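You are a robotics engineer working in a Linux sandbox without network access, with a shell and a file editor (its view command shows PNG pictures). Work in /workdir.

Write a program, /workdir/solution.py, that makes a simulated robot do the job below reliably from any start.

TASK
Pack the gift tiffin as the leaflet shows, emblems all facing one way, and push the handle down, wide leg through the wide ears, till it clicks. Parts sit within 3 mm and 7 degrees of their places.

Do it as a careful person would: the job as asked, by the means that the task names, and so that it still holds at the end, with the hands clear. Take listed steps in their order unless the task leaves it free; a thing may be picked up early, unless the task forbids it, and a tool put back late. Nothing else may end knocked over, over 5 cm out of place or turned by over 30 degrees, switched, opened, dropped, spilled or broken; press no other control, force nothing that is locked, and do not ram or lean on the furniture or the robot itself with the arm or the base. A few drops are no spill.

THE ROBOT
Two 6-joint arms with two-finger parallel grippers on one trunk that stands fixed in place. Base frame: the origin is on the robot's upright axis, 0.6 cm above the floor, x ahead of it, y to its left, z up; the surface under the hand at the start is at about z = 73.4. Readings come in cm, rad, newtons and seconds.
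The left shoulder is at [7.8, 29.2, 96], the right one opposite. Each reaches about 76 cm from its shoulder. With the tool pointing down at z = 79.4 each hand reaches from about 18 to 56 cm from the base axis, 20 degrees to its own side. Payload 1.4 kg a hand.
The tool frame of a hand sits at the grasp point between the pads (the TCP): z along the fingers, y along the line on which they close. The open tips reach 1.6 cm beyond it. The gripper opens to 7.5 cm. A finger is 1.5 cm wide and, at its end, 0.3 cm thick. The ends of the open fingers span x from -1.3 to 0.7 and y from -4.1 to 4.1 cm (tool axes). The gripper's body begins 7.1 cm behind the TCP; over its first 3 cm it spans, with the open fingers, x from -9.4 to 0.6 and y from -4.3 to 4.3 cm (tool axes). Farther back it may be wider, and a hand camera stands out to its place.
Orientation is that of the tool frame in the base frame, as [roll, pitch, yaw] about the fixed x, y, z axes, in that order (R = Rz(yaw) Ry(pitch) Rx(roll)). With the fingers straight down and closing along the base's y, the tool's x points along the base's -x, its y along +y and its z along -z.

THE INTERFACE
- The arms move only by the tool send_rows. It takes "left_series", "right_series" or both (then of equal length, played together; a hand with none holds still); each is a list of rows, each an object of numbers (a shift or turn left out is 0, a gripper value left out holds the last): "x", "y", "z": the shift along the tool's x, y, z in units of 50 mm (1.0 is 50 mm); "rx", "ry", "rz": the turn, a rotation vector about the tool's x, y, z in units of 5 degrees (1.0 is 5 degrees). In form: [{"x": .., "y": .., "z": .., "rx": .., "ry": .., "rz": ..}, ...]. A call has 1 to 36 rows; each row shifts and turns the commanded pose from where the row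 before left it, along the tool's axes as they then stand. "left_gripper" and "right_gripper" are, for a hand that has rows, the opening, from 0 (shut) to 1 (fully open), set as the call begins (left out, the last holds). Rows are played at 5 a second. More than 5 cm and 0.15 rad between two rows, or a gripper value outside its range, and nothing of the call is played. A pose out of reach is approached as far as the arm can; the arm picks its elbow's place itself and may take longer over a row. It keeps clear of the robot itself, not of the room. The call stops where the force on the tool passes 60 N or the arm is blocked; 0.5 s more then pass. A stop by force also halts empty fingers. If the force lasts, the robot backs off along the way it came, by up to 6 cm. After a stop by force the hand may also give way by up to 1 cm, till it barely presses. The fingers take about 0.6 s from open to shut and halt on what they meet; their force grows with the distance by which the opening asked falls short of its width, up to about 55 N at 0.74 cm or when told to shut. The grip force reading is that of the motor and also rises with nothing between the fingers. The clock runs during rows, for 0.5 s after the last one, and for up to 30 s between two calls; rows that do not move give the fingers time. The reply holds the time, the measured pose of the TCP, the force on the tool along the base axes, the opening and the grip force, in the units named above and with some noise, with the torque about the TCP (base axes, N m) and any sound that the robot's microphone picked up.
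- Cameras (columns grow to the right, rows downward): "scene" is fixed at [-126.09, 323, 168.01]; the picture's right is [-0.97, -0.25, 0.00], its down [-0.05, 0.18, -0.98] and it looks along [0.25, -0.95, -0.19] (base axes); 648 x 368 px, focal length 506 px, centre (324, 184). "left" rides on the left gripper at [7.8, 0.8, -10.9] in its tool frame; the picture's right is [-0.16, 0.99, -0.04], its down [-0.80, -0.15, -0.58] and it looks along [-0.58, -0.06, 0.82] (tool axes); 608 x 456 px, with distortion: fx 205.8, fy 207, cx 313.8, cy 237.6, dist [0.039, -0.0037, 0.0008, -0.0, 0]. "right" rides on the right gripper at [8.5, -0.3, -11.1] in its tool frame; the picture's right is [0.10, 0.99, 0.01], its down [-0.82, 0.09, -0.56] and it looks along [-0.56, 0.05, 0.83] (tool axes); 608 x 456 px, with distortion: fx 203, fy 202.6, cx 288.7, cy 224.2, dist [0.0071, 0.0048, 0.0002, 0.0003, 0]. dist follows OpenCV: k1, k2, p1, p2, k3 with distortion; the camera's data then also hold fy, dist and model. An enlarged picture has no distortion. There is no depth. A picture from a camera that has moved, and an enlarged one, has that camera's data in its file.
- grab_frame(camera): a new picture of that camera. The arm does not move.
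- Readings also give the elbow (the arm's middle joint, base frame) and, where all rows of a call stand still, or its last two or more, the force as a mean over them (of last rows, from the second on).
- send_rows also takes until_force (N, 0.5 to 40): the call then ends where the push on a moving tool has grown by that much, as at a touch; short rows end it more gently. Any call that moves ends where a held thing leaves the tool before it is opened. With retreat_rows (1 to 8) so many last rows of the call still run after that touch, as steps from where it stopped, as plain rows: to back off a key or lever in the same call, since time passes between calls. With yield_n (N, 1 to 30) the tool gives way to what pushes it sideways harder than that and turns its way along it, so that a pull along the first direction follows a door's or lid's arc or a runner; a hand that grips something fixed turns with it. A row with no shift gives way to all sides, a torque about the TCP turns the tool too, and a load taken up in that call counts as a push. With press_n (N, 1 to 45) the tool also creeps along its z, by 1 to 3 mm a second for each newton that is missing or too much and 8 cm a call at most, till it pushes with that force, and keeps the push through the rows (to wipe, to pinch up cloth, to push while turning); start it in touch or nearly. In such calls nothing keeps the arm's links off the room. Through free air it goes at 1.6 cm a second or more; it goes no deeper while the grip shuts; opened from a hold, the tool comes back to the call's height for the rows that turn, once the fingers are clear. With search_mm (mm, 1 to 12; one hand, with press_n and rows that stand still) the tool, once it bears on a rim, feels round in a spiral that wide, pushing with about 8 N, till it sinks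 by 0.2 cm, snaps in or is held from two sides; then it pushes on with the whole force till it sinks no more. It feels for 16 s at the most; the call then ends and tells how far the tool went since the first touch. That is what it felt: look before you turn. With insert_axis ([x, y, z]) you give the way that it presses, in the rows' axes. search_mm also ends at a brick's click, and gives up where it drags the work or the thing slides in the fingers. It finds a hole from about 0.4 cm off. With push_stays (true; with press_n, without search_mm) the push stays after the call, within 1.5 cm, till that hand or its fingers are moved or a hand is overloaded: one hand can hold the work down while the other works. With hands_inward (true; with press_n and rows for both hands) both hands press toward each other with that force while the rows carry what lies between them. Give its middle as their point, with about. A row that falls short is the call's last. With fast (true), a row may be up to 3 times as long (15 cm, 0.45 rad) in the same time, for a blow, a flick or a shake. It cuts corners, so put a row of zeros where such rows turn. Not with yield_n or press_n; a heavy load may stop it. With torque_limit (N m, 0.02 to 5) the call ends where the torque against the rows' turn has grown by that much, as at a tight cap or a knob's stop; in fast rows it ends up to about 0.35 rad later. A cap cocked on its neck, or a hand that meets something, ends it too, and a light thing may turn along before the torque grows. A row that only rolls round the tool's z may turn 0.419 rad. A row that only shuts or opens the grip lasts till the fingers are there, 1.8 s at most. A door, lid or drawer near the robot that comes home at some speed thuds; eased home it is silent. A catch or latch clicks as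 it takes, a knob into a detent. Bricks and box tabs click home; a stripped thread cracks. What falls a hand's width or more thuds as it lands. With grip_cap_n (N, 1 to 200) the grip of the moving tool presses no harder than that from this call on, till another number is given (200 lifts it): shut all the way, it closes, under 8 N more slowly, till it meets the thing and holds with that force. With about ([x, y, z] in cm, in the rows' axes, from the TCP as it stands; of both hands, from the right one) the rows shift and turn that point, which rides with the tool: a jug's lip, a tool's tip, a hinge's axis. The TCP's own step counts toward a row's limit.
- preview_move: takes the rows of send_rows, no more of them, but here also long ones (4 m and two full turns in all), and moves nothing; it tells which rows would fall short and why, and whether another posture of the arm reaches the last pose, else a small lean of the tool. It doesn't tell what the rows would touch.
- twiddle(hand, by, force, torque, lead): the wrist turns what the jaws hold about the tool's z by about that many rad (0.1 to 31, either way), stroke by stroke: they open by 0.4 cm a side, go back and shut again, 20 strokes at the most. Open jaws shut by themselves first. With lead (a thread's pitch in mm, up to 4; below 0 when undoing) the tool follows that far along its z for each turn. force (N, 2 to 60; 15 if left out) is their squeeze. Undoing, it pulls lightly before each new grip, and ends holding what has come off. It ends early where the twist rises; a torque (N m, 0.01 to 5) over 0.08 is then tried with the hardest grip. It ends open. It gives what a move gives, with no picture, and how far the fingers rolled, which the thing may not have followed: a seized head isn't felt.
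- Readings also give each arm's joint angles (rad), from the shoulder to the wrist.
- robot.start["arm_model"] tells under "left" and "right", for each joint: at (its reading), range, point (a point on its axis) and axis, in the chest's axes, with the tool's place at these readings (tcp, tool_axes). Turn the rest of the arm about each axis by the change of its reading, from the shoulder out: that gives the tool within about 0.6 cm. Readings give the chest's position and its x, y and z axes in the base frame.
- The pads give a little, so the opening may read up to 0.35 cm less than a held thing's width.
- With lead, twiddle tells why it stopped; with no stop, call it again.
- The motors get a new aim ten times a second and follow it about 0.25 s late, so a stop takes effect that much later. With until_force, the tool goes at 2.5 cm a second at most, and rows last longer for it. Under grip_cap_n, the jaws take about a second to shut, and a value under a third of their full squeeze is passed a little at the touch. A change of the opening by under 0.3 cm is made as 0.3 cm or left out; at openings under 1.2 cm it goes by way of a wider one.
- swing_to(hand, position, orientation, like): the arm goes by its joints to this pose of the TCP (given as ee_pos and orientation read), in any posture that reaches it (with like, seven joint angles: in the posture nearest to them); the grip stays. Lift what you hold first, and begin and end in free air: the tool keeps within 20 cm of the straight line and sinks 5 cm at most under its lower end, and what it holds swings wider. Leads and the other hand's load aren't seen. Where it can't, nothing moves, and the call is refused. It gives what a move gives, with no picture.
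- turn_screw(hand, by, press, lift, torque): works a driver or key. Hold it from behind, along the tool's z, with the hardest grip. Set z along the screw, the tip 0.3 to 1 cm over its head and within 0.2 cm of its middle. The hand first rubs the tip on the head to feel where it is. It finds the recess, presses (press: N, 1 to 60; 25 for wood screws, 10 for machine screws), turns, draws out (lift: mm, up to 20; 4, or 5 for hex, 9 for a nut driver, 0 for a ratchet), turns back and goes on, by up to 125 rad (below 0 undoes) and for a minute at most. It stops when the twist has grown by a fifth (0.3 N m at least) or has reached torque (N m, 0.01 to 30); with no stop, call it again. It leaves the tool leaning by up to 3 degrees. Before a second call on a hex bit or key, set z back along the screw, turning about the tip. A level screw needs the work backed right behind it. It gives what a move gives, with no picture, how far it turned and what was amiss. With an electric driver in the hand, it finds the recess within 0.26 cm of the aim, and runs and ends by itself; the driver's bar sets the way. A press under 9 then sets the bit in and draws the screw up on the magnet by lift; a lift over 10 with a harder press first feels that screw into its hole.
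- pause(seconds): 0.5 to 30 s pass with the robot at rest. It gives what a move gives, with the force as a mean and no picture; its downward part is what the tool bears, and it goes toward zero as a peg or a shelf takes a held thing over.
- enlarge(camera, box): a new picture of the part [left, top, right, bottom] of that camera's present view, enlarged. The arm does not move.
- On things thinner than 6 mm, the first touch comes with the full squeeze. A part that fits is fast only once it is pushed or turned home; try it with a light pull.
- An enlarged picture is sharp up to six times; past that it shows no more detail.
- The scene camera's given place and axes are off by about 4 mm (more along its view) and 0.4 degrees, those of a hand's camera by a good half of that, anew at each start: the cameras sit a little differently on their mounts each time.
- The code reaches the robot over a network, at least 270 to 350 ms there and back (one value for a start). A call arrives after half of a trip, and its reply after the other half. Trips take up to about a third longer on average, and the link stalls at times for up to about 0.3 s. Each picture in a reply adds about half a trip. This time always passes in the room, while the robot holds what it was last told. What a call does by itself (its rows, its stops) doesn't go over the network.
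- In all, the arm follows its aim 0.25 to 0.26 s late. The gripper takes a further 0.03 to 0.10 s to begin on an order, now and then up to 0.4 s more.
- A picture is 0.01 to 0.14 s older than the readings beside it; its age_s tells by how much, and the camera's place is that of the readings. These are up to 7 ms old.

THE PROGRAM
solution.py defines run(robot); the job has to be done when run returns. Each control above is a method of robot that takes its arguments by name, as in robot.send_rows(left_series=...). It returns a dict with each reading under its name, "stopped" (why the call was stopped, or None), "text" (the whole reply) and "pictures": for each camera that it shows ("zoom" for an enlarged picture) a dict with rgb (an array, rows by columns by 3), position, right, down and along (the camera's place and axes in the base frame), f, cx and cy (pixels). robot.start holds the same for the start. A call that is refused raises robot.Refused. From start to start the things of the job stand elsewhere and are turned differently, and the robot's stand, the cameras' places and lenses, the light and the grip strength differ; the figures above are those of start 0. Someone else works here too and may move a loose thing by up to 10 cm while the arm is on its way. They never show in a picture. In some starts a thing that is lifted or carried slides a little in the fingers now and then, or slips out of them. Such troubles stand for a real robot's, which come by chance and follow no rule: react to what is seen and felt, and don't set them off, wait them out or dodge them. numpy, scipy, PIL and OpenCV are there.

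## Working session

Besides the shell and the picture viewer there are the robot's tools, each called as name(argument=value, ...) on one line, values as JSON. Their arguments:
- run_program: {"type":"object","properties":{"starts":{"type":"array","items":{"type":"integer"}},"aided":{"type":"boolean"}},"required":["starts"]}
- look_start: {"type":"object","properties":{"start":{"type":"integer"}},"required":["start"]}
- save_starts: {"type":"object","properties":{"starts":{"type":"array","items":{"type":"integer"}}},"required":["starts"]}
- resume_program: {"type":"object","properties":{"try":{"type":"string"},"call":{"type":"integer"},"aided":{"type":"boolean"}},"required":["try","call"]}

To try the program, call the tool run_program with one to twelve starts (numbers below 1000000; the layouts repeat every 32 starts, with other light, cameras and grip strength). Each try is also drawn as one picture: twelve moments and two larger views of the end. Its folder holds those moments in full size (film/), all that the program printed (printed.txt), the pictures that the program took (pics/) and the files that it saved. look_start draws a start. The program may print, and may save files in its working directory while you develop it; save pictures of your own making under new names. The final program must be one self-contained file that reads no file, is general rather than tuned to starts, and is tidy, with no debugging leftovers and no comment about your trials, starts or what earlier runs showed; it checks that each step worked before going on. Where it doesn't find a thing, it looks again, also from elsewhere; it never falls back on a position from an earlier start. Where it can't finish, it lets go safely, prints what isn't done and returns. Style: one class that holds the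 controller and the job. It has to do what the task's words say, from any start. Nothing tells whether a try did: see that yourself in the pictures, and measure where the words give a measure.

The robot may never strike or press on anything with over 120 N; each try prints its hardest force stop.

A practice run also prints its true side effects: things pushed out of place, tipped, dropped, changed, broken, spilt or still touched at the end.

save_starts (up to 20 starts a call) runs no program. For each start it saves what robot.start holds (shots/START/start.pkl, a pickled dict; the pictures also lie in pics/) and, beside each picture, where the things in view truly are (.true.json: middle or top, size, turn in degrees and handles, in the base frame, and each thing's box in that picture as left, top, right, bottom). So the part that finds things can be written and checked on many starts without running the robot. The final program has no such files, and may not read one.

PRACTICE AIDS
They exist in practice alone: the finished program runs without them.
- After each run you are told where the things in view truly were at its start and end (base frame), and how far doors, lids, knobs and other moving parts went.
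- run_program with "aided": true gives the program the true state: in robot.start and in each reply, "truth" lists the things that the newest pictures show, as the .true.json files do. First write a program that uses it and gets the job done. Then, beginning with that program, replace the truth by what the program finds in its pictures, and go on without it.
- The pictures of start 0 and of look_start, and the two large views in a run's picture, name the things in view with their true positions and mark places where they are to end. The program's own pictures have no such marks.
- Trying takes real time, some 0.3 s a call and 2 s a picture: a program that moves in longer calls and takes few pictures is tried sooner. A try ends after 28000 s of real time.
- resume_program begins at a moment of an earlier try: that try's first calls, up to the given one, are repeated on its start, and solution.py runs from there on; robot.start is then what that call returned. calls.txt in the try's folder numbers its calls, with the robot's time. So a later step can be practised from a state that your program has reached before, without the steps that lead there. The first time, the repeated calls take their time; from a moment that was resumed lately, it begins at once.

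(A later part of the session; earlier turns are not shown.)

```bash
cd /workdir && wc -l src/*.py dev/*.py && ls runs | tail -20
```

```text
   110 src/a_geometry.py
    74 src/b_arms.py
    38 src/c_shapes.py
    85 src/d_parts.py
   223 src/e_vision.py
    75 src/f_room.py
   858 src/g_job.py
    55 dev/cal.py
    19 dev/cal2.py
    25 dev/cal3.py
    25 dev/cand.py
    23 dev/col.py
    26 dev/col2.py
    13 dev/col3.py
    26 dev/cover.py
    22 dev/ctl.py
    17 dev/dbg.py
    20 dev/e1.py
    27 dev/e2.py
    34 dev/e3.py
    42 dev/e4.py
    29 dev/e5.py
    26 dev/e6.py
    19 dev/e7.py
    13 dev/e8.py
    11 dev/ed.py
    19 dev/fit1.py
    36 dev/fit2.py
    35 dev/fit3.py
    36 dev/fit3b.py
    13 dev/fits.py
   183 dev/harness.py
    89 dev/kin.py
     7 dev/lay.py
    23 dev/lib.py
     5 dev/po.py
    14 dev/sheet.py
    53 dev/simplan.py
    15 dev/stiff.py
   108 dev/vis0.py
  2571 total
011_start8
012_start1
013_start1
014_start1
015_start1
016_start0
016_start2
017_start0
018_start0
019_start0
020_start11
020_start19
020_start2
020_start21
020_start27
020_start30
021_start0
021_start11
021_start2
021_start27
```

```bash
cd /workdir && cat src/a_geometry.py src/b_arms.py src/c_shapes.py src/d_parts.py
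```

```text
"""Packs the gift tiffin: three tins, four tubs, the lid and the handle.

The hand cameras find each part by fitting its outline. The same sightings calibrate both arms,
the table's height and the size of the parts. Lengths are in cm, angles in rad, and poses are
4 x 4 matrices, most functions taking stacks of them.
"""
import copy
import itertools
import re
from types import SimpleNamespace as Record

import cv2
import numpy as np
from numpy.linalg import inv, norm
from scipy.ndimage import gaussian_filter1d
from scipy.spatial import ConvexHull
from scipy.spatial.transform import Rotation

X, Y, Z = range(3)
DEG = np.pi / 180


# ---------------------------------------------------------------- Poses

def shift(x=0.0, y=0.0, z=0.0):
    offset = np.stack(np.broadcast_arrays(x, y, z), axis=-1)
    pose = np.tile(np.eye(4), offset.shape[:-1] + (1, 1))
    pose[..., :3, 3] = offset
    return pose


def turn(axis, angle):
    i, j = (axis + 1) % 3, (axis + 2) % 3
    pose = np.tile(np.eye(4), np.shape(angle) + (1, 1))
    pose[..., i, i] = pose[..., j, j] = np.cos(angle)
    pose[..., j, i], pose[..., i, j] = np.sin(angle), -np.sin(angle)
    return pose


def from_vector(vector):
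    """The pose with the position vector[:3] and the rotation vector vector[3:]."""
    pose = shift(*vector[:3])
    pose[:3, :3] = Rotation.from_rotvec(vector[3:]).as_matrix()
    return pose


def difference(a, b):
    """Shift and rotation vector that lead from pose b to pose a, in the outer axes."""
    rotation = Rotation.from_matrix((a @ inv(b))[..., :3, :3]).as_rotvec()
    return np.concatenate([a[..., :3, 3] - b[..., :3, 3], rotation], axis=-1)


def displaced(pose, vector):
    """The pose shifted, and turned about its own origin, by a vector as difference() gives."""
    return shift(*pose[:3, 3]) @ from_vector(vector) @ shift(*-pose[:3, 3]) @ pose


def stretched(pose, factor):
    """The pose that much farther from the origin."""
    pose = np.array(pose)
    pose[..., :3, 3] *= factor
    return pose


def motion_slopes(frames, point):
    """For each frame, how a point moves and turns as the frame shifts along and turns about its axes."""
    return [np.block([[frame[:3, :3], np.cross(frame[:3, :3].T, point - frame[:3, 3]).T],
                      [np.zeros((3, 3)), frame[:3, :3]]]) for frame in frames]


def least_squares(terms, size):
    """The step that best cancels terms of (columns, slopes, miss, covariance), and their misfit."""
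    normal, pull, misfit = np.zeros((size, size)), np.zeros(size), 0.0
    for columns, slopes, miss, covariance in terms:
        weight = inv(covariance)
        normal[np.ix_(columns, columns)] += slopes.T @ weight @ slopes
        pull[columns] -= slopes.T @ weight @ miss
        misfit += miss @ weight @ miss
    return np.linalg.solve(normal, pull), misfit


def apply(pose, points):
    return np.atleast_2d(points) @ np.swapaxes(pose[..., :3, :3], -1, -2) + pose[..., None, :3, 3]


def yaw_of(pose):
    return np.arctan2(pose[..., 1, 0], pose[..., 0, 0])


def lean_of(pose):
    return np.arccos(np.clip(pose[..., 2, 2], -1, 1))


def levelled(pose):
    return shift(*pose[:3, 3]) @ turn(Z, yaw_of(pose))


def bearing(origin, points):
    return np.arctan2(points[..., 1] - origin[1], points[..., 0] - origin[0])


def unit(vector):
    return vector / np.maximum(norm(vector, axis=-1, keepdims=True), 1e-12)


def grid(*axes):
    """All combinations of the given values, as one flat array for each axis."""
    return [values.ravel() for values in np.meshgrid(*axes, indexing="ij")]


# ---------------------------------------------------------------- Arms

SHOULDERS = {"left": np.array([6.0, 30.0, 96.0]), "right": np.array([6.0, -30.0, 96.0])}
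LINKS = [(shift(), Z), (shift(2.0), Y), (shift(z=26.4), Y), (shift(24.5, 0, 6.0), Y),
         (shift(7.4), Z), (shift(), X)]
FLANGE = turn(Y, 90 * DEG) @ shift(4.4, 0, 16.63)
JOINT_LOW = np.array([-2.58, -1.536, -1.536, -1.536, -1.536, -2.059])
JOINT_HIGH = np.array([2.58, 2.059, 1.483, 1.536, 1.536, 2.059])
TIP = 1.6
FULL_OPENING = 7.5


def joint_frames(hand, joints):
    """The frames of the six joints and, last, that of the tool."""
    frames = [shift(*SHOULDERS[hand])]
    for k, (link, axis) in enumerate(LINKS):
        frames.append(frames[-1] @ link @ turn(axis, joints[..., k]))
    return frames[1:] + [frames[-1] @ FLANGE]


def overhangs(hand, joints):
    """The lever by which the hand's weight turns each joint."""
    *frames, tool = joint_frames(hand, joints)
    return np.stack([np.cross((tool - frame)[..., :3, 3], frame[..., :3, axis])[..., 2]
                     for frame, (_, axis) in zip(frames, LINKS)], axis=-1)


def solve_joints(hand, tool, offsets=0.0):
    """The joint angles for a tool pose, and the least angle left to a limit or to full stretch."""
    wrist = shift(*-SHOULDERS[hand]) @ tool @ inv(FLANGE)
    swing = np.arctan2(wrist[..., 1, 3], wrist[..., 0, 3])
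    wrist = turn(Z, -swing) @ wrist
    pitch = np.arctan2(-wrist[..., 2, 0], wrist[..., 0, 0])
    sway = np.arcsin(np.clip(wrist[..., 1, 0], -1, 1))
    roll = np.arctan2(-wrist[..., 1, 2], wrist[..., 1, 1])
    out = wrist[..., 0, 3] - 2.0 - 7.4 * np.cos(pitch)
    up = wrist[..., 2, 3] + 7.4 * np.sin(pitch)
    upper, fore = 26.4, np.hypot(24.5, 6.0)
    bend = np.arccos(np.clip((out**2 + up**2 - upper**2 - fore**2) / (2 * upper * fore), -1, 1))
    lift = np.arctan2(out, up) - np.arctan2(fore * np.sin(bend), upper + fore * np.cos(bend))
    elbow = bend - np.arctan2(24.5, 6.0)
    joints = np.stack([swing, lift, elbow, pitch - lift - elbow, sway, roll], axis=-1) - offsets
    slack = np.minimum(joints - JOINT_LOW, JOINT_HIGH - joints).min(axis=-1)
    return joints, np.minimum(slack, (bend - 0.2) / 2)


def pointing(heading, tilt):
    """The tool's orientation with the fingers tilted from straight down toward a heading."""
    return turn(Z, heading) @ turn(Y, np.pi - tilt)


def rows_along(poses):
    steps = difference(inv(poses[:-1]) @ poses[1:], np.eye(4)) / ([5.0] * 3 + [5 * DEG] * 3)
    return [dict(zip(("x", "y", "z", "rx", "ry", "rz"), map(float, step))) for step in steps]


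def straight(hand, start, end, pace=1.0):
    """Tool poses, one for each row, that ease along a line while the wrist's joints move evenly."""
    def at(shares):
        poses = joint_frames(hand, first + np.outer(shares, last - first))[-1]
        points = start[:3, 3] + np.outer(shares, (end - start)[:3, 3])
        poses = turn(Z, bearing(base, points) - bearing(base, poses[:, :3, 3])) @ poses
        poses[:, :3, 3] = points
        return poses

    base = SHOULDERS[hand]
    first, last = solve_joints(hand, np.array([start, end]))[0]
    probes = at(np.linspace(0, 1, 5))
    angle = 4 * norm(difference(probes[1:], probes[:-1])[:, 3:], axis=1).max()
    count = int(max(norm((end - start)[:3, 3]) / 2.4, angle / 0.075) / pace) + 1
    shares = np.arange(1, count + 1) / count
    return at(shares**2 * (3 - 2 * shares))


# ---------------------------------------------------------------- Shapes

def lathe(profile, count=48):
    angles = np.arange(count) * 2 * np.pi / count
    return np.array([(r * np.cos(a), r * np.sin(a), z) for r, z in profile for a in angles])


def block(xs, ys, zs):
    return np.array(list(itertools.product(xs, ys, zs)), float)


def make_shape(solids, rim=None, marks=(), **facts):
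    """A union of convex solids, with points along all their edges.

    rim is the radius and height of a dark band round the top of the first solid.
    marks are level polygons, each with the index of the solid on whose top it is drawn.
    """
    planes, edges = [], []
    for index, corners in enumerate(solids):
        hull = ConvexHull(corners)
        normals = hull.equations[:, :3]
        planes.append(np.unique(hull.equations.round(5), axis=0))
        edges += [(*corners[np.delete(hull.simplices[face], k)], normals[[face, other]], index)
                  for (face, k), other in np.ndenumerate(hull.neighbors)
                  if other > face and normals[face] @ normals[other] < 0.99999]
    edges += [(corners[k - 1], corners[k], [[0, 0, 1], [0, 0, -1]], index)
              for corners, index in marks for k in range(len(corners))]
    samples = []
    for a, b, faces, index in edges:
        count = max(1, round(norm(b - a) / 0.25))
        samples += [[*(a + (b - a) * (n + 0.5) / count), *(b - a), *np.ravel(faces), index]
                    for n in range(count)]
    samples = np.array(samples)
    return Record(solids=solids, planes=planes, rim=rim, points=samples[:, :3],
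                  tangents=unit(samples[:, 3:6]), faces=samples[:, 6:12].reshape(-1, 2, 3),
                  solid=samples[:, 12].astype(int), **facts)


def tin_shape(height, foot, ear_bottom, lid=()):
    """A tin with its narrow ear toward +x; its emblem then faces -y."""
    ear_top = height - 0.525
    ears = [(1, 1.07), (-1, 1.46)]
    solids = [lathe([(4.67, foot), (4.67, height - 0.02)]),
              *[block([4.66 * side, 5.88 * side], [-half, half], [ear_bottom, ear_top])
                for side, half in ears],
              lathe([(4.05, 0), (4.27, 0.22), (4.27, foot + 0.1)]), *lid]
    mouths = [(block([4.81 * side, 5.735 * side], [0.14 - half, half - 0.14], [ear_top])[[0, 1, 3, 2]],
               index) for index, (side, half) in enumerate(ears, 1)]
    paint = lathe([(4.67, z) for z in np.linspace(1.1, height - 0.8, 5)])
    return make_shape(solids, None if lid else (4.52, height - 0.1), mouths, kind="tin", height=height,
                      middle=[0, 0, 0.7 * height], ring=(4.52, height), paint=paint, facing=unit(paint * [1, 1, 0]),
                      turns=np.arange(-90, 90, 3) * DEG,
                      posts=[(0, 4.7, height), (4.9, 1.7, ear_top), (-4.9, 1.7, ear_top)])


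def tub_shape():
    body = lathe([(2.66, 0), (2.745, 2.35), (2.745, 2.95), (2.6, 3.1)])
    return make_shape([body], kind="tub", height=3.1, middle=[0, 0, 2], ring=(2.72, 3.0), turns=None,
                      paint=lathe([(1.9, 3.1), (2.25, 3.1)]), facing=[0, 0, 1],
                      posts=[(0, 2.75, 3.1)])


def lid_shape():
    solids = [lathe([(4.64, 0.55), (4.64, 0.6), (3.0, 1.15), (0.9, 1.5)]),
              lathe([(1.03, 1.82), (1.03, 2.71), (0.69, 3.0)], 24),
              lathe([(4.05, 0), (4.27, 0.22), (4.27, 0.6)])]
    return make_shape(solids, kind="lid", height=3.0, middle=[0, 0, 1], ring=(4.64, 0.6), turns=None,
                      paint=lathe([(2.7, 1.2), (3.7, 0.9)]), facing=[0, 0, 1],
                      posts=[(0, 4.65, 1.2), (0, 1.05, 3.0)])


def handle_shape():
    """The handle standing on its tips, with its narrow leg toward +x."""
    barrel = lathe([(0.66, -4.1), (0.91, -3.7), (1.0, 0), (0.91, 3.7), (0.66, 4.1)], 24)
    solids = [barrel[:, ::-1] + [0, 0, BAR],
              block([-5.42, 5.42], [-0.375, 0.375], [BAR - 0.12, BAR + 0.12])]
    for side, half in ((1, 0.48), (-1, 0.87)):
        sections = [(0.175, 0), (half, 1.25), (half, 14.2), (0.375, BAR - 0.12)]
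        solids.append(np.vstack([block([5.13 * side, 5.42 * side], [-y, y], [z])
                                 for y, z in sections]))
    return make_shape(solids, kind="handle", height=BAR + 1, middle=[0, 0, BAR], ring=(None, BAR), turns=np.zeros(1),
                      paint=block(np.linspace(-3.4, 3.4, 30), [0], [BAR]), facing=[0, 0, 1],
                      posts=[(x, 1.4, BAR + 1) for x in (-4.6, -2.3, 0, 2.3, 4.6)])


def closed_shape(offset, level):
    """The top tin with the lid on it."""
    lid = [corners + [*offset, level] for corners in LID.solids[:2]]
    return tin_shape(4.8, 0.52, 3.08, lid)


def gripper_solids(opening):
    """Both fingers and the gripper's body, in the tool's frame."""
    rings = [block([back, 0.6], [opening / 2, opening / 2 + thick], [z]) for z, back, thick in FINGER]
    pieces = [np.r_[a, b] * [1, side, 1] for a, b in zip(rings, rings[1:]) for side in (1, -1)]
    return pieces + [block([-9.4, 0.6], [-5.2, 5.2], [-7.1, -13])]


BAR = 15.5
STAND_FLOOR, STAND_TOP = 0.95, 4.1
FINGER = [(TIP, -0.53, 0.26), (-1.2, -2.68, 0.77), (-3.4, -4.9, 1.5), (-6.0, -9.4, 2.4),
          (-7.1, -9.4, 2.4)]
DEEP_TIN, FLAT_TIN = tin_shape(7.5, 0.21, 5.135), tin_shape(4.8, 0.52, 3.08)
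TUB, LID, HANDLE = tub_shape(), lid_shape(), handle_shape()
FINGERTIPS = make_shape(gripper_solids(FULL_OPENING)[:2], middle=[0, 0, 0], turns=None)

# Each paint as tint_of() gives it.
GREEN, YELLOW, RED = [-0.30, 0.09, -0.34], [0.13, 0.48, -0.22], [0.48, -0.07, -0.34]
BROWN, BLUE, PINK = [0.33, 0.08, -0.40], [-0.42, -0.61, -0.32], [0.30, -0.23, 0.0]
TEAL, WOOD = [-0.48, 0.03, -0.22], [0.29, 0.25, -0.22]

# The leaflet's steps: each part, its paint, and how high it sits in the frame of the tin before it.
STEPS = [("deep tin", DEEP_TIN, GREEN, 0.0),
         ("first choco tub", TUB, BROWN, 0.44),
         ("second choco tub", TUB, BROWN, 3.54),
         ("yellow tin", FLAT_TIN, YELLOW, 6.96),
         ("cheese tub", TUB, BLUE, 0.75),
         ("red tin", FLAT_TIN, RED, 4.26),
         ("jam tub", TUB, PINK, 0.75),
         ("lid", LID, TEAL, 4.26),
         ("handle", HANDLE, WOOD, -5.61)]
```

```bash
cd /workdir && cat src/e_vision.py src/f_room.py
```

```text
# ---------------------------------------------------------------- Pictures

def make_view(picture):
    """A picture as brightness and two colour differences; `clear` marks what is not covered."""
    rgb = np.asarray(picture["rgb"], np.float32)
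    red, green, blue = cv2.split(np.sqrt(rgb / max(float(np.percentile(rgb, 80)), 40.0) + 0.03))
    image = cv2.merge([(red + green + blue) / 3, red - green, (red + green) / 2 - blue])
    return Record(rgb=rgb, image=cv2.GaussianBlur(image, (0, 0), 0.8), focal=picture["f"],
                  centre=np.array([picture["cx"], picture["cy"]]) - 0.5,
                  clear=np.pad(np.ones(np.subtract(rgb.shape[:2], 8), np.uint8), 4))


def camera_of(picture):
    axes = Rotation.from_matrix(np.c_[picture["right"], picture["down"], picture["along"]])
    return from_vector([*picture["position"], *axes.as_rotvec()])


def project(view, points):
    return points[..., :2] / np.maximum(points[..., 2:], 0.5) * view.focal + view.centre


def pixels_at(image, pixels):
    column, row = np.moveaxis(np.rint(pixels).astype(int), -1, 0)
    return image[row.clip(0, image.shape[0] - 1), column.clip(0, image.shape[1] - 1)]


def area_of(view, solids, margin):
    """The pixels that convex solids, given in the camera's frame, cover with a margin in cm."""
    area = np.zeros_like(view.clear)
    for corners in solids:
        if corners[:, 2].max() > 1:
            hull = cv2.convexHull(project(view, corners).astype(np.int32))
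            width = int(2 * abs(margin) * view.focal / max(corners[:, 2].mean(), 8)) + 1
            cv2.fillConvexPoly(area, hull, 1)
            cv2.polylines(area, [hull], True, int(margin > 0), width)
    return area


def hidden_by(planes, points, eye):
    near = points @ planes[:, :3].T + planes[:, 3] - 0.04
    far = planes[:, :3] @ eye + planes[:, 3] - 0.04
    share = near / np.where(near == far, 1e-9, near - far)
    enter = np.where(near > 0, np.where(far > 0, 2, share), 0).max(axis=1)
    leave = np.where((near <= 0) & (far > 0), share, 1).min(axis=1)
    return enter < leave


def outline(view, shape, pose, above):
    """The edges that a shape shows above a height of its own, and where they lie in the view."""
    eye = inv(pose)[:3, 3]
    facing = np.einsum("nij,nj->ni", shape.faces, unit(eye - shape.points))
    contour = facing.prod(axis=1) < 0
    crease = (facing.min(axis=1) > 0.15) & (shape.faces.prod(axis=1).sum(axis=1) < 0.3)
    below = shape.rim[1] - 0.3 if shape.rim else np.inf
    heights = shape.points[:, 2]
    keep = np.flatnonzero((contour | crease) & (heights > above) & (heights < below))
    for index, planes in enumerate(shape.planes):
        others = keep[shape.solid[keep] != index]
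        keep = np.setdiff1d(keep, others[hidden_by(planes, shape.points[others], eye)])
    points, tangents, solid = shape.points[keep], shape.tangents[keep], shape.solid[keep]
    weight = np.where(contour[keep], 1.0, 0.5)
    if shape.rim:
        ring = lathe([shape.rim], 96)
        along = unit(np.cross([0, 0, 1], ring))
        across = unit(np.cross(along, eye - ring))
        across *= np.c_[0.095 * norm(across[:, :2], axis=1) + 0.08 * abs(across[:, 2])]
        points = np.r_[points, ring + across, ring - across]
        tangents = np.r_[tangents, along, -along]
        solid, weight = np.r_[solid, [-1] * 192], np.r_[weight, [1.0] * 192]
    seen = apply(pose, points)
    pixels = project(view, seen)
    along = unit(project(view, apply(pose, points + 0.01 * tangents)) - pixels)
    return Record(points=points, seen=seen, pixels=pixels, along=along, solid=solid,
                  across=along[:, ::-1] * [-1, 1], dark=solid < 0,
                  weight=weight * norm(np.cross(tangents, unit(eye - points)), axis=1))


def edge_field(image):
    """For each pixel, the doubled direction of its edge and the direction of rising brightness."""
    image = cv2.GaussianBlur(image, (0, 0), 0.7)
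    gx, gy = cv2.Sobel(image, -1, 1, 0) / 8, cv2.Sobel(image, -1, 0, 1) / 8
    xx, yy, xy = (gx * gx).sum(axis=2), (gy * gy).sum(axis=2), (gx * gy).sum(axis=2)
    energy = xx + yy + 0.02**2
    return np.dstack([(xx - yy) / energy, 2 * xy / energy,
                      gx[..., 0] / np.sqrt(energy), gy[..., 0] / np.sqrt(energy)])


def edge_pattern(across, dark):
    """What edge_field() holds on an edge with the given normal, or on the side of a dark band."""
    x, y = across.T
    return np.where(np.c_[dark], np.c_[0 * across, across], np.c_[x*x - y*y, 2*x*y, 0 * across])


def slide_outline(view, shape, poses, reach, above):
    """Each pose slid across the view to where its outline fits best; the best ones first."""
    depths = apply(poses, shape.middle)[:, 0, 2]
    cell = max(1.0, 0.11 * view.focal / depths.mean())
    small = [cv2.resize(image, None, fx=1 / cell, fy=1 / cell, interpolation=cv2.INTER_AREA)
             for image in (view.image, view.clear)]
    span = int(reach * view.focal / depths.mean() / cell) + 1
    field = np.pad(edge_field(small[0]) * small[1][..., None], [[2 * span], [2 * span], [0]])
    found = []
    for pose, depth in zip(poses, depths):
        edges = outline(view, shape, pose, above)
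        cells = np.rint((edges.pixels + 0.5) / cell - 0.5).astype(int) + span
        pattern = np.float32(edge_pattern(edges.across, edges.dark) * np.c_[edges.weight])
        inside = ((cells >= 0) & (cells < np.add(small[1].shape[::-1], 2 * span))).all(axis=1)
        score = np.zeros((2 * span + 1, 2 * span + 1), np.float32)
        for (x, y), wanted in zip(cells[inside], pattern[inside]):
            score += field[y:y + 2 * span + 1, x:x + 2 * span + 1] @ wanted
        offset = np.subtract(cv2.minMaxLoc(score)[3], span) * cell * depth / view.focal
        found.append((score.max() / edges.weight.sum(), shift(*offset) @ pose))
    return [pose for _, pose in sorted(found, key=lambda entry: -entry[0])]


def nearest_edges(view, edges, spread):
    """For each point of an outline, the pixels across it to a picture edge, and how sure it is."""
    steps = np.arange(-int(2.5 * spread) - 4, int(2.5 * spread) + 5.0)
    line = edges.pixels[:, None] + edges.across[:, None] * steps[:, None]
    profile = np.mean([cv2.remap(view.image, np.float32(line + side * edges.along[:, None]), None,
                                 cv2.INTER_LINEAR, borderMode=cv2.BORDER_REPLICATE)
                       for side in (-3, -1.5, 0, 1.5, 3)], axis=0)
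    slope = gaussian_filter1d(profile, 1.0, axis=1, order=1, mode="nearest")
    size = norm(slope, axis=2)
    before, here, after = size[:, :-2], size[:, 1:-1], size[:, 2:]
    peak = (here > before) & (here >= after) & (here > 0.006)
    peak &= ~np.c_[edges.dark] | (slope[:, 1:-1, 0] > 0)
    merit = peak * here / (here + 0.03) * np.exp(-0.5 * (steps[1:-1] / spread)**2)
    best = np.arange(len(merit)), merit.argmax(axis=1)
    before, here, after, peak = before[best], here[best], after[best], peak[best]
    fraction = 0.5 * (before - after) / np.minimum(before - 2 * here + after, -1e-9)
    return steps[1:-1][best[1]] + peak * fraction, peak * here / (here + 0.015)


def snap_outline(view, shape, pose, above, doubt, spreads=(0.2, 0.14, 0.1, 0.07, 0.05, 0.04, 0.04)):
    """Draws an outline onto the picture's edges; doubt is how far it may turn about each axis."""
    first = pose
    for spread in spreads:
        edges = outline(view, shape, pose, above)
        zoom = view.focal / np.maximum(edges.seen[:, 2], 3)
        width = max(1.5, spread * zoom.mean())
        offset, sure = nearest_edges(view, edges, width)
        shown = edges.weight * pixels_at(view.clear, edges.pixels)
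        rays = (edges.pixels - view.centre) / view.focal
        normals = np.c_[edges.across, -(edges.across * rays).sum(axis=1)]
        miss = offset / zoom / norm(normals, axis=1).clip(1)
        normals = unit(normals) @ pose[:3, :3]
        slopes = np.c_[normals, np.cross(edges.points, normals)]
        spring = np.r_[[0.02] * 3, (2.5 * spread / np.array(doubt))**2]
        back, step = difference(inv(pose) @ first, np.eye(4)), np.zeros(6)
        for _ in range(5):
            weight = sure * shown / (1 + ((miss - slopes @ step) * 2 * zoom / width)**2)**2
            information = slopes.T @ (slopes * weight[:, None])
            step = np.linalg.solve(information + np.diag(spring),
                                   slopes.T @ (weight * miss) + spring * back)
        pose = pose @ from_vector(step)
    close = np.exp(-((miss - slopes @ step) / np.maximum(0.06, 1.4 / zoom))**4)
    met = shown * close * (sure > 0)
    return Record(pose=pose, information=information / 0.12**2, merit=(met - 0.45 * shown).sum(),
                  support=met.sum() / max(shown.sum(), 1), shown=shown.sum() / edges.weight.sum())


def fit_shape(view, shape, guesses, reach, lean, above, rough=False):
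    """The best fit of a shape within reach of any guessed pose, leaning about that far from it.

    Unless rough, a shape with a wide and a narrow end is also tried turned. The result's `lead`
    then tells how much better it fits than its `reverse`, which is turned half round.
    """
    def nearer(pose, distances):
        return shift(*np.outer(unit(apply(pose, shape.middle)[0]), distances)) @ pose

    def best(poses):
        doubt = lean, lean, 0.001 if shape.turns is None else 0.1
        return max((snap_outline(view, shape, pose, above, doubt) for pose in poses),
                   key=lambda fit: fit.merit)

    stride = 0.015 * norm(apply(guesses[0], shape.middle))
    count = int(np.clip(reach / stride / 2, 1, 3))
    distances = 2 * stride * np.arange(-count, count + 1)
    poses = np.concatenate([nearer(pose, distances) for pose in guesses])
    pose = slide_outline(view, shape, poses, reach, above)[0]
    poses = slide_outline(view, shape, nearer(pose, stride * np.arange(-2, 3)), 0.5, above)
    if rough:
        return best(poses[:1])
    fit = best([best([*poses[:3], guesses[0]]).pose])
    if shape.turns is not None:
        poses = slide_outline(view, shape, fit.pose @ turn(Z, shape.turns), 0, above)[:3]
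        fit, reverse = sorted((best(np.array([fit.pose, *poses]) @ turn(Z, half))
                               for half in (0, np.pi)), key=lambda fit: -fit.merit)
        fit.lead, fit.reverse = fit.merit - reverse.merit, reverse
    return fit


def paint_of(view, shape, pose):
    """The median colour of a shape's painted surface, or None where too little of it shows."""
    pixels = project(view, apply(pose, shape.paint))
    facing = (unit(inv(pose)[:3, 3] - shape.paint) * shape.facing).sum(axis=1)
    shown = (facing > max(0.1, 0.6 * facing.max())) & (pixels_at(view.clear, pixels) > 0)
    return np.median(pixels_at(view.rgb, pixels[shown]), axis=0) if shown.sum() > 7 else None


def tint_of(rgb, table):
    """Red over green, green over blue and half the brightness, as logarithms against the table."""
    logs = np.log((rgb + 5) / (table + 5))
    return logs @ np.array([[1, 0, 1 / 6], [-1, 1, 1 / 6], [0, -1, 1 / 6]])


def likeness(tint, paint):
    """From 0 to 1, how well a tint agrees with a paint that may be paler or deeper."""
    share = tint[..., :2] @ paint[:2] / norm(paint[:2])**2
    off = norm(tint - share.clip(0.5, 1.6)[..., None] * paint, axis=-1)
    return (4 * share - 0.8).clip(0, 1) * np.exp(-0.5 * (off / 0.25)**2)


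def ring_scores(image, clear, radius):
    """For each pixel, the share of a circle round it that has edges along it."""
    y, x = np.mgrid[-int(radius) - 4:int(radius) + 5, -int(radius) - 4:int(radius) + 5]
    band = np.exp(-0.5 * (np.hypot(x, y) - radius)**2 / 1.1**2)
    field, twice = edge_field(image) * clear[..., None], 2 * np.arctan2(y, x)
    return sum(cv2.filter2D(field[..., k], -1, band * wave(twice) / band.sum())
               for k, wave in enumerate((np.cos, np.sin)))


# ---------------------------------------------------------------- Room to move

BEAM_MIDDLE, BEAM_HALF = np.array([4.0, 0.0, 82.0]), np.array([12.5, 42.5, 3.5])
HOVER = 4.5
WRIST_YIELD = np.array([0, 0, 0, 1e-3, 1e-3, 1e-3])
CARRY = 6.0
PARKING = {"left": 50 * DEG, "right": -40 * DEG}

# Hand, heading, tilt and roll in degrees; the first six show the whole table.
LOOKOUTS = [("left", -15, -5, -35), ("left", -30, 15, -35), ("left", 30, -5, 0), ("left", 45, 15, 0),
            ("right", 45, 15, 35), ("right", 0, 25, -70), ("right", 15, 25, 35), ("right", 15, 0, 0),
            ("left", -45, 35, -35), ("left", -10, 28, 0), ("left", 15, 5, -35), ("left", 30, -5, 35),
            ("left", 60, 15, 70)]


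def hand_balls(opening, camera):
    """Balls that cover the hand and its camera: x, y, z and radius in the tool's frame."""
    fingers = [(x, side * (opening + thick) / 2, z, thick / 2) for z, back, thick in FINGER[:4]
               for x in np.linspace(back + thick / 2, 0.6 - thick / 2, int(2 - back / 2.5))
               for side in (1, -1)]
    body = [(x, y, -9.0, 2.8) for x in (-7.3, -1.7) for y in (-3.3, 3.3)]
    wrist = [(-4.4, 0, -13, 3.4), (-4.4, 0, -18, 4.0), (-4.4, 0, -24, 4.5)]
    return np.array(fingers + body + wrist + [(3, 0, -13, 1.0), (*apply(camera, [0, 0, -2])[0], 2.2)])


def clearance(room, balls, poses):
    """For each pose, the least gap between the balls that ride on it and the room.

    The room holds upright posts (x, y, radius, top), a floor, the robot's beam, and a fence round
    the parts that slopes outward like the leaflet behind it.
    """
    points, radii = apply(poses, balls[:, :3]).astype(np.float32), balls[:, 3]
    x, y, z = np.moveaxis(points, -1, 0)
    beyond = (points[..., :2] @ room.fence[:, :2].T + room.fence[:, 2]).max(axis=-1)
    gaps = np.minimum(z - room.floor, 7.5 + 0.5 * (z - room.table) - beyond)
    gaps = np.minimum(gaps, norm((abs(points - BEAM_MIDDLE) - BEAM_HALF).clip(0), axis=-1))
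    for post_x, post_y, radius, top in room.posts:
        aside, over = np.hypot(x - post_x, y - post_y) - radius, z - top
        gaps = np.minimum(gaps, np.hypot(aside.clip(0), over.clip(0)) + np.maximum(aside, over).clip(None, 0))
    return (gaps - radii).min(axis=-1)


def grasps_of(shape, scale, depth, tilts):
    """Tool poses in a part's frame, as [way to hold it, turn about a round part], and their costs."""
    def pinch(tilt, contact):
        ahead = contact * np.tan(tilt - 20 * DEG)
        rise = 0.6 * abs(np.sin(tilt)) - 0.2
        return shift(ahead, 0, shape.height * scale - depth + rise) @ pointing(0, tilt) @ shift(z=-TIP)

    tilts = np.array(tilts) * DEG
    if shape.kind == "handle":
        tilt, side, half, pitch = grid(tilts, [1, -1], [0, np.pi], np.radians([-12, 0, 12, 22, 30]))
        poses = (shift(z=BAR * scale) @ turn(X, side * tilt) @ pointing(half, pitch)
                 @ shift(0.3, 0, depth - TIP))
        return poses[:, None], ((tilt - 50 * DEG) / (15 * DEG))**2 + (pitch / (8 * DEG))**2
    if shape.kind == "tin":
        angle, half, side, tilt = grid([0, 44, 60, 75, 90, 105, 120, 136], [0, 180], [1, -1], tilts)
        wall = turn(Z, (angle + half) * DEG) @ shift(np.where(angle == 0, 5.1, 4.48) * scale)
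        poses = wall @ turn(Z, side * 90 * DEG) @ pinch(tilt, depth)
        near_ear = np.where(angle == 0, 1.5, ((angle - 90) / 45)**4)
        return poses[:, None], ((tilt - 18 * DEG) / (20 * DEG))**2 + near_ear
    poses = turn(Z, np.arange(24) * 15 * DEG) @ pinch(tilts, depth / 2)[:, None]
    return poses, ((tilts - 20 * DEG) / (15 * DEG))**2


def finger_stop(tool, opening, tin, scale):
    """How far above a pose, given in a tin's frame, the fingers' backs come to the tin's rim."""
    z, back, thick = np.transpose(FINGER[::-1])
    along = np.arange(-6, TIP, 0.05)
    edges = [np.c_[x, side * (opening / 2 + np.interp(along, z, thick)), along]
             for x in (np.full_like(along, 0.6), np.interp(along, z, back)) for side in (1, -1)]
    points = apply(tool, np.vstack(edges))
    return tin.height * scale - points[norm(points[:, :2], axis=1) > 4.42 * scale - 0.28, 2].min()
```

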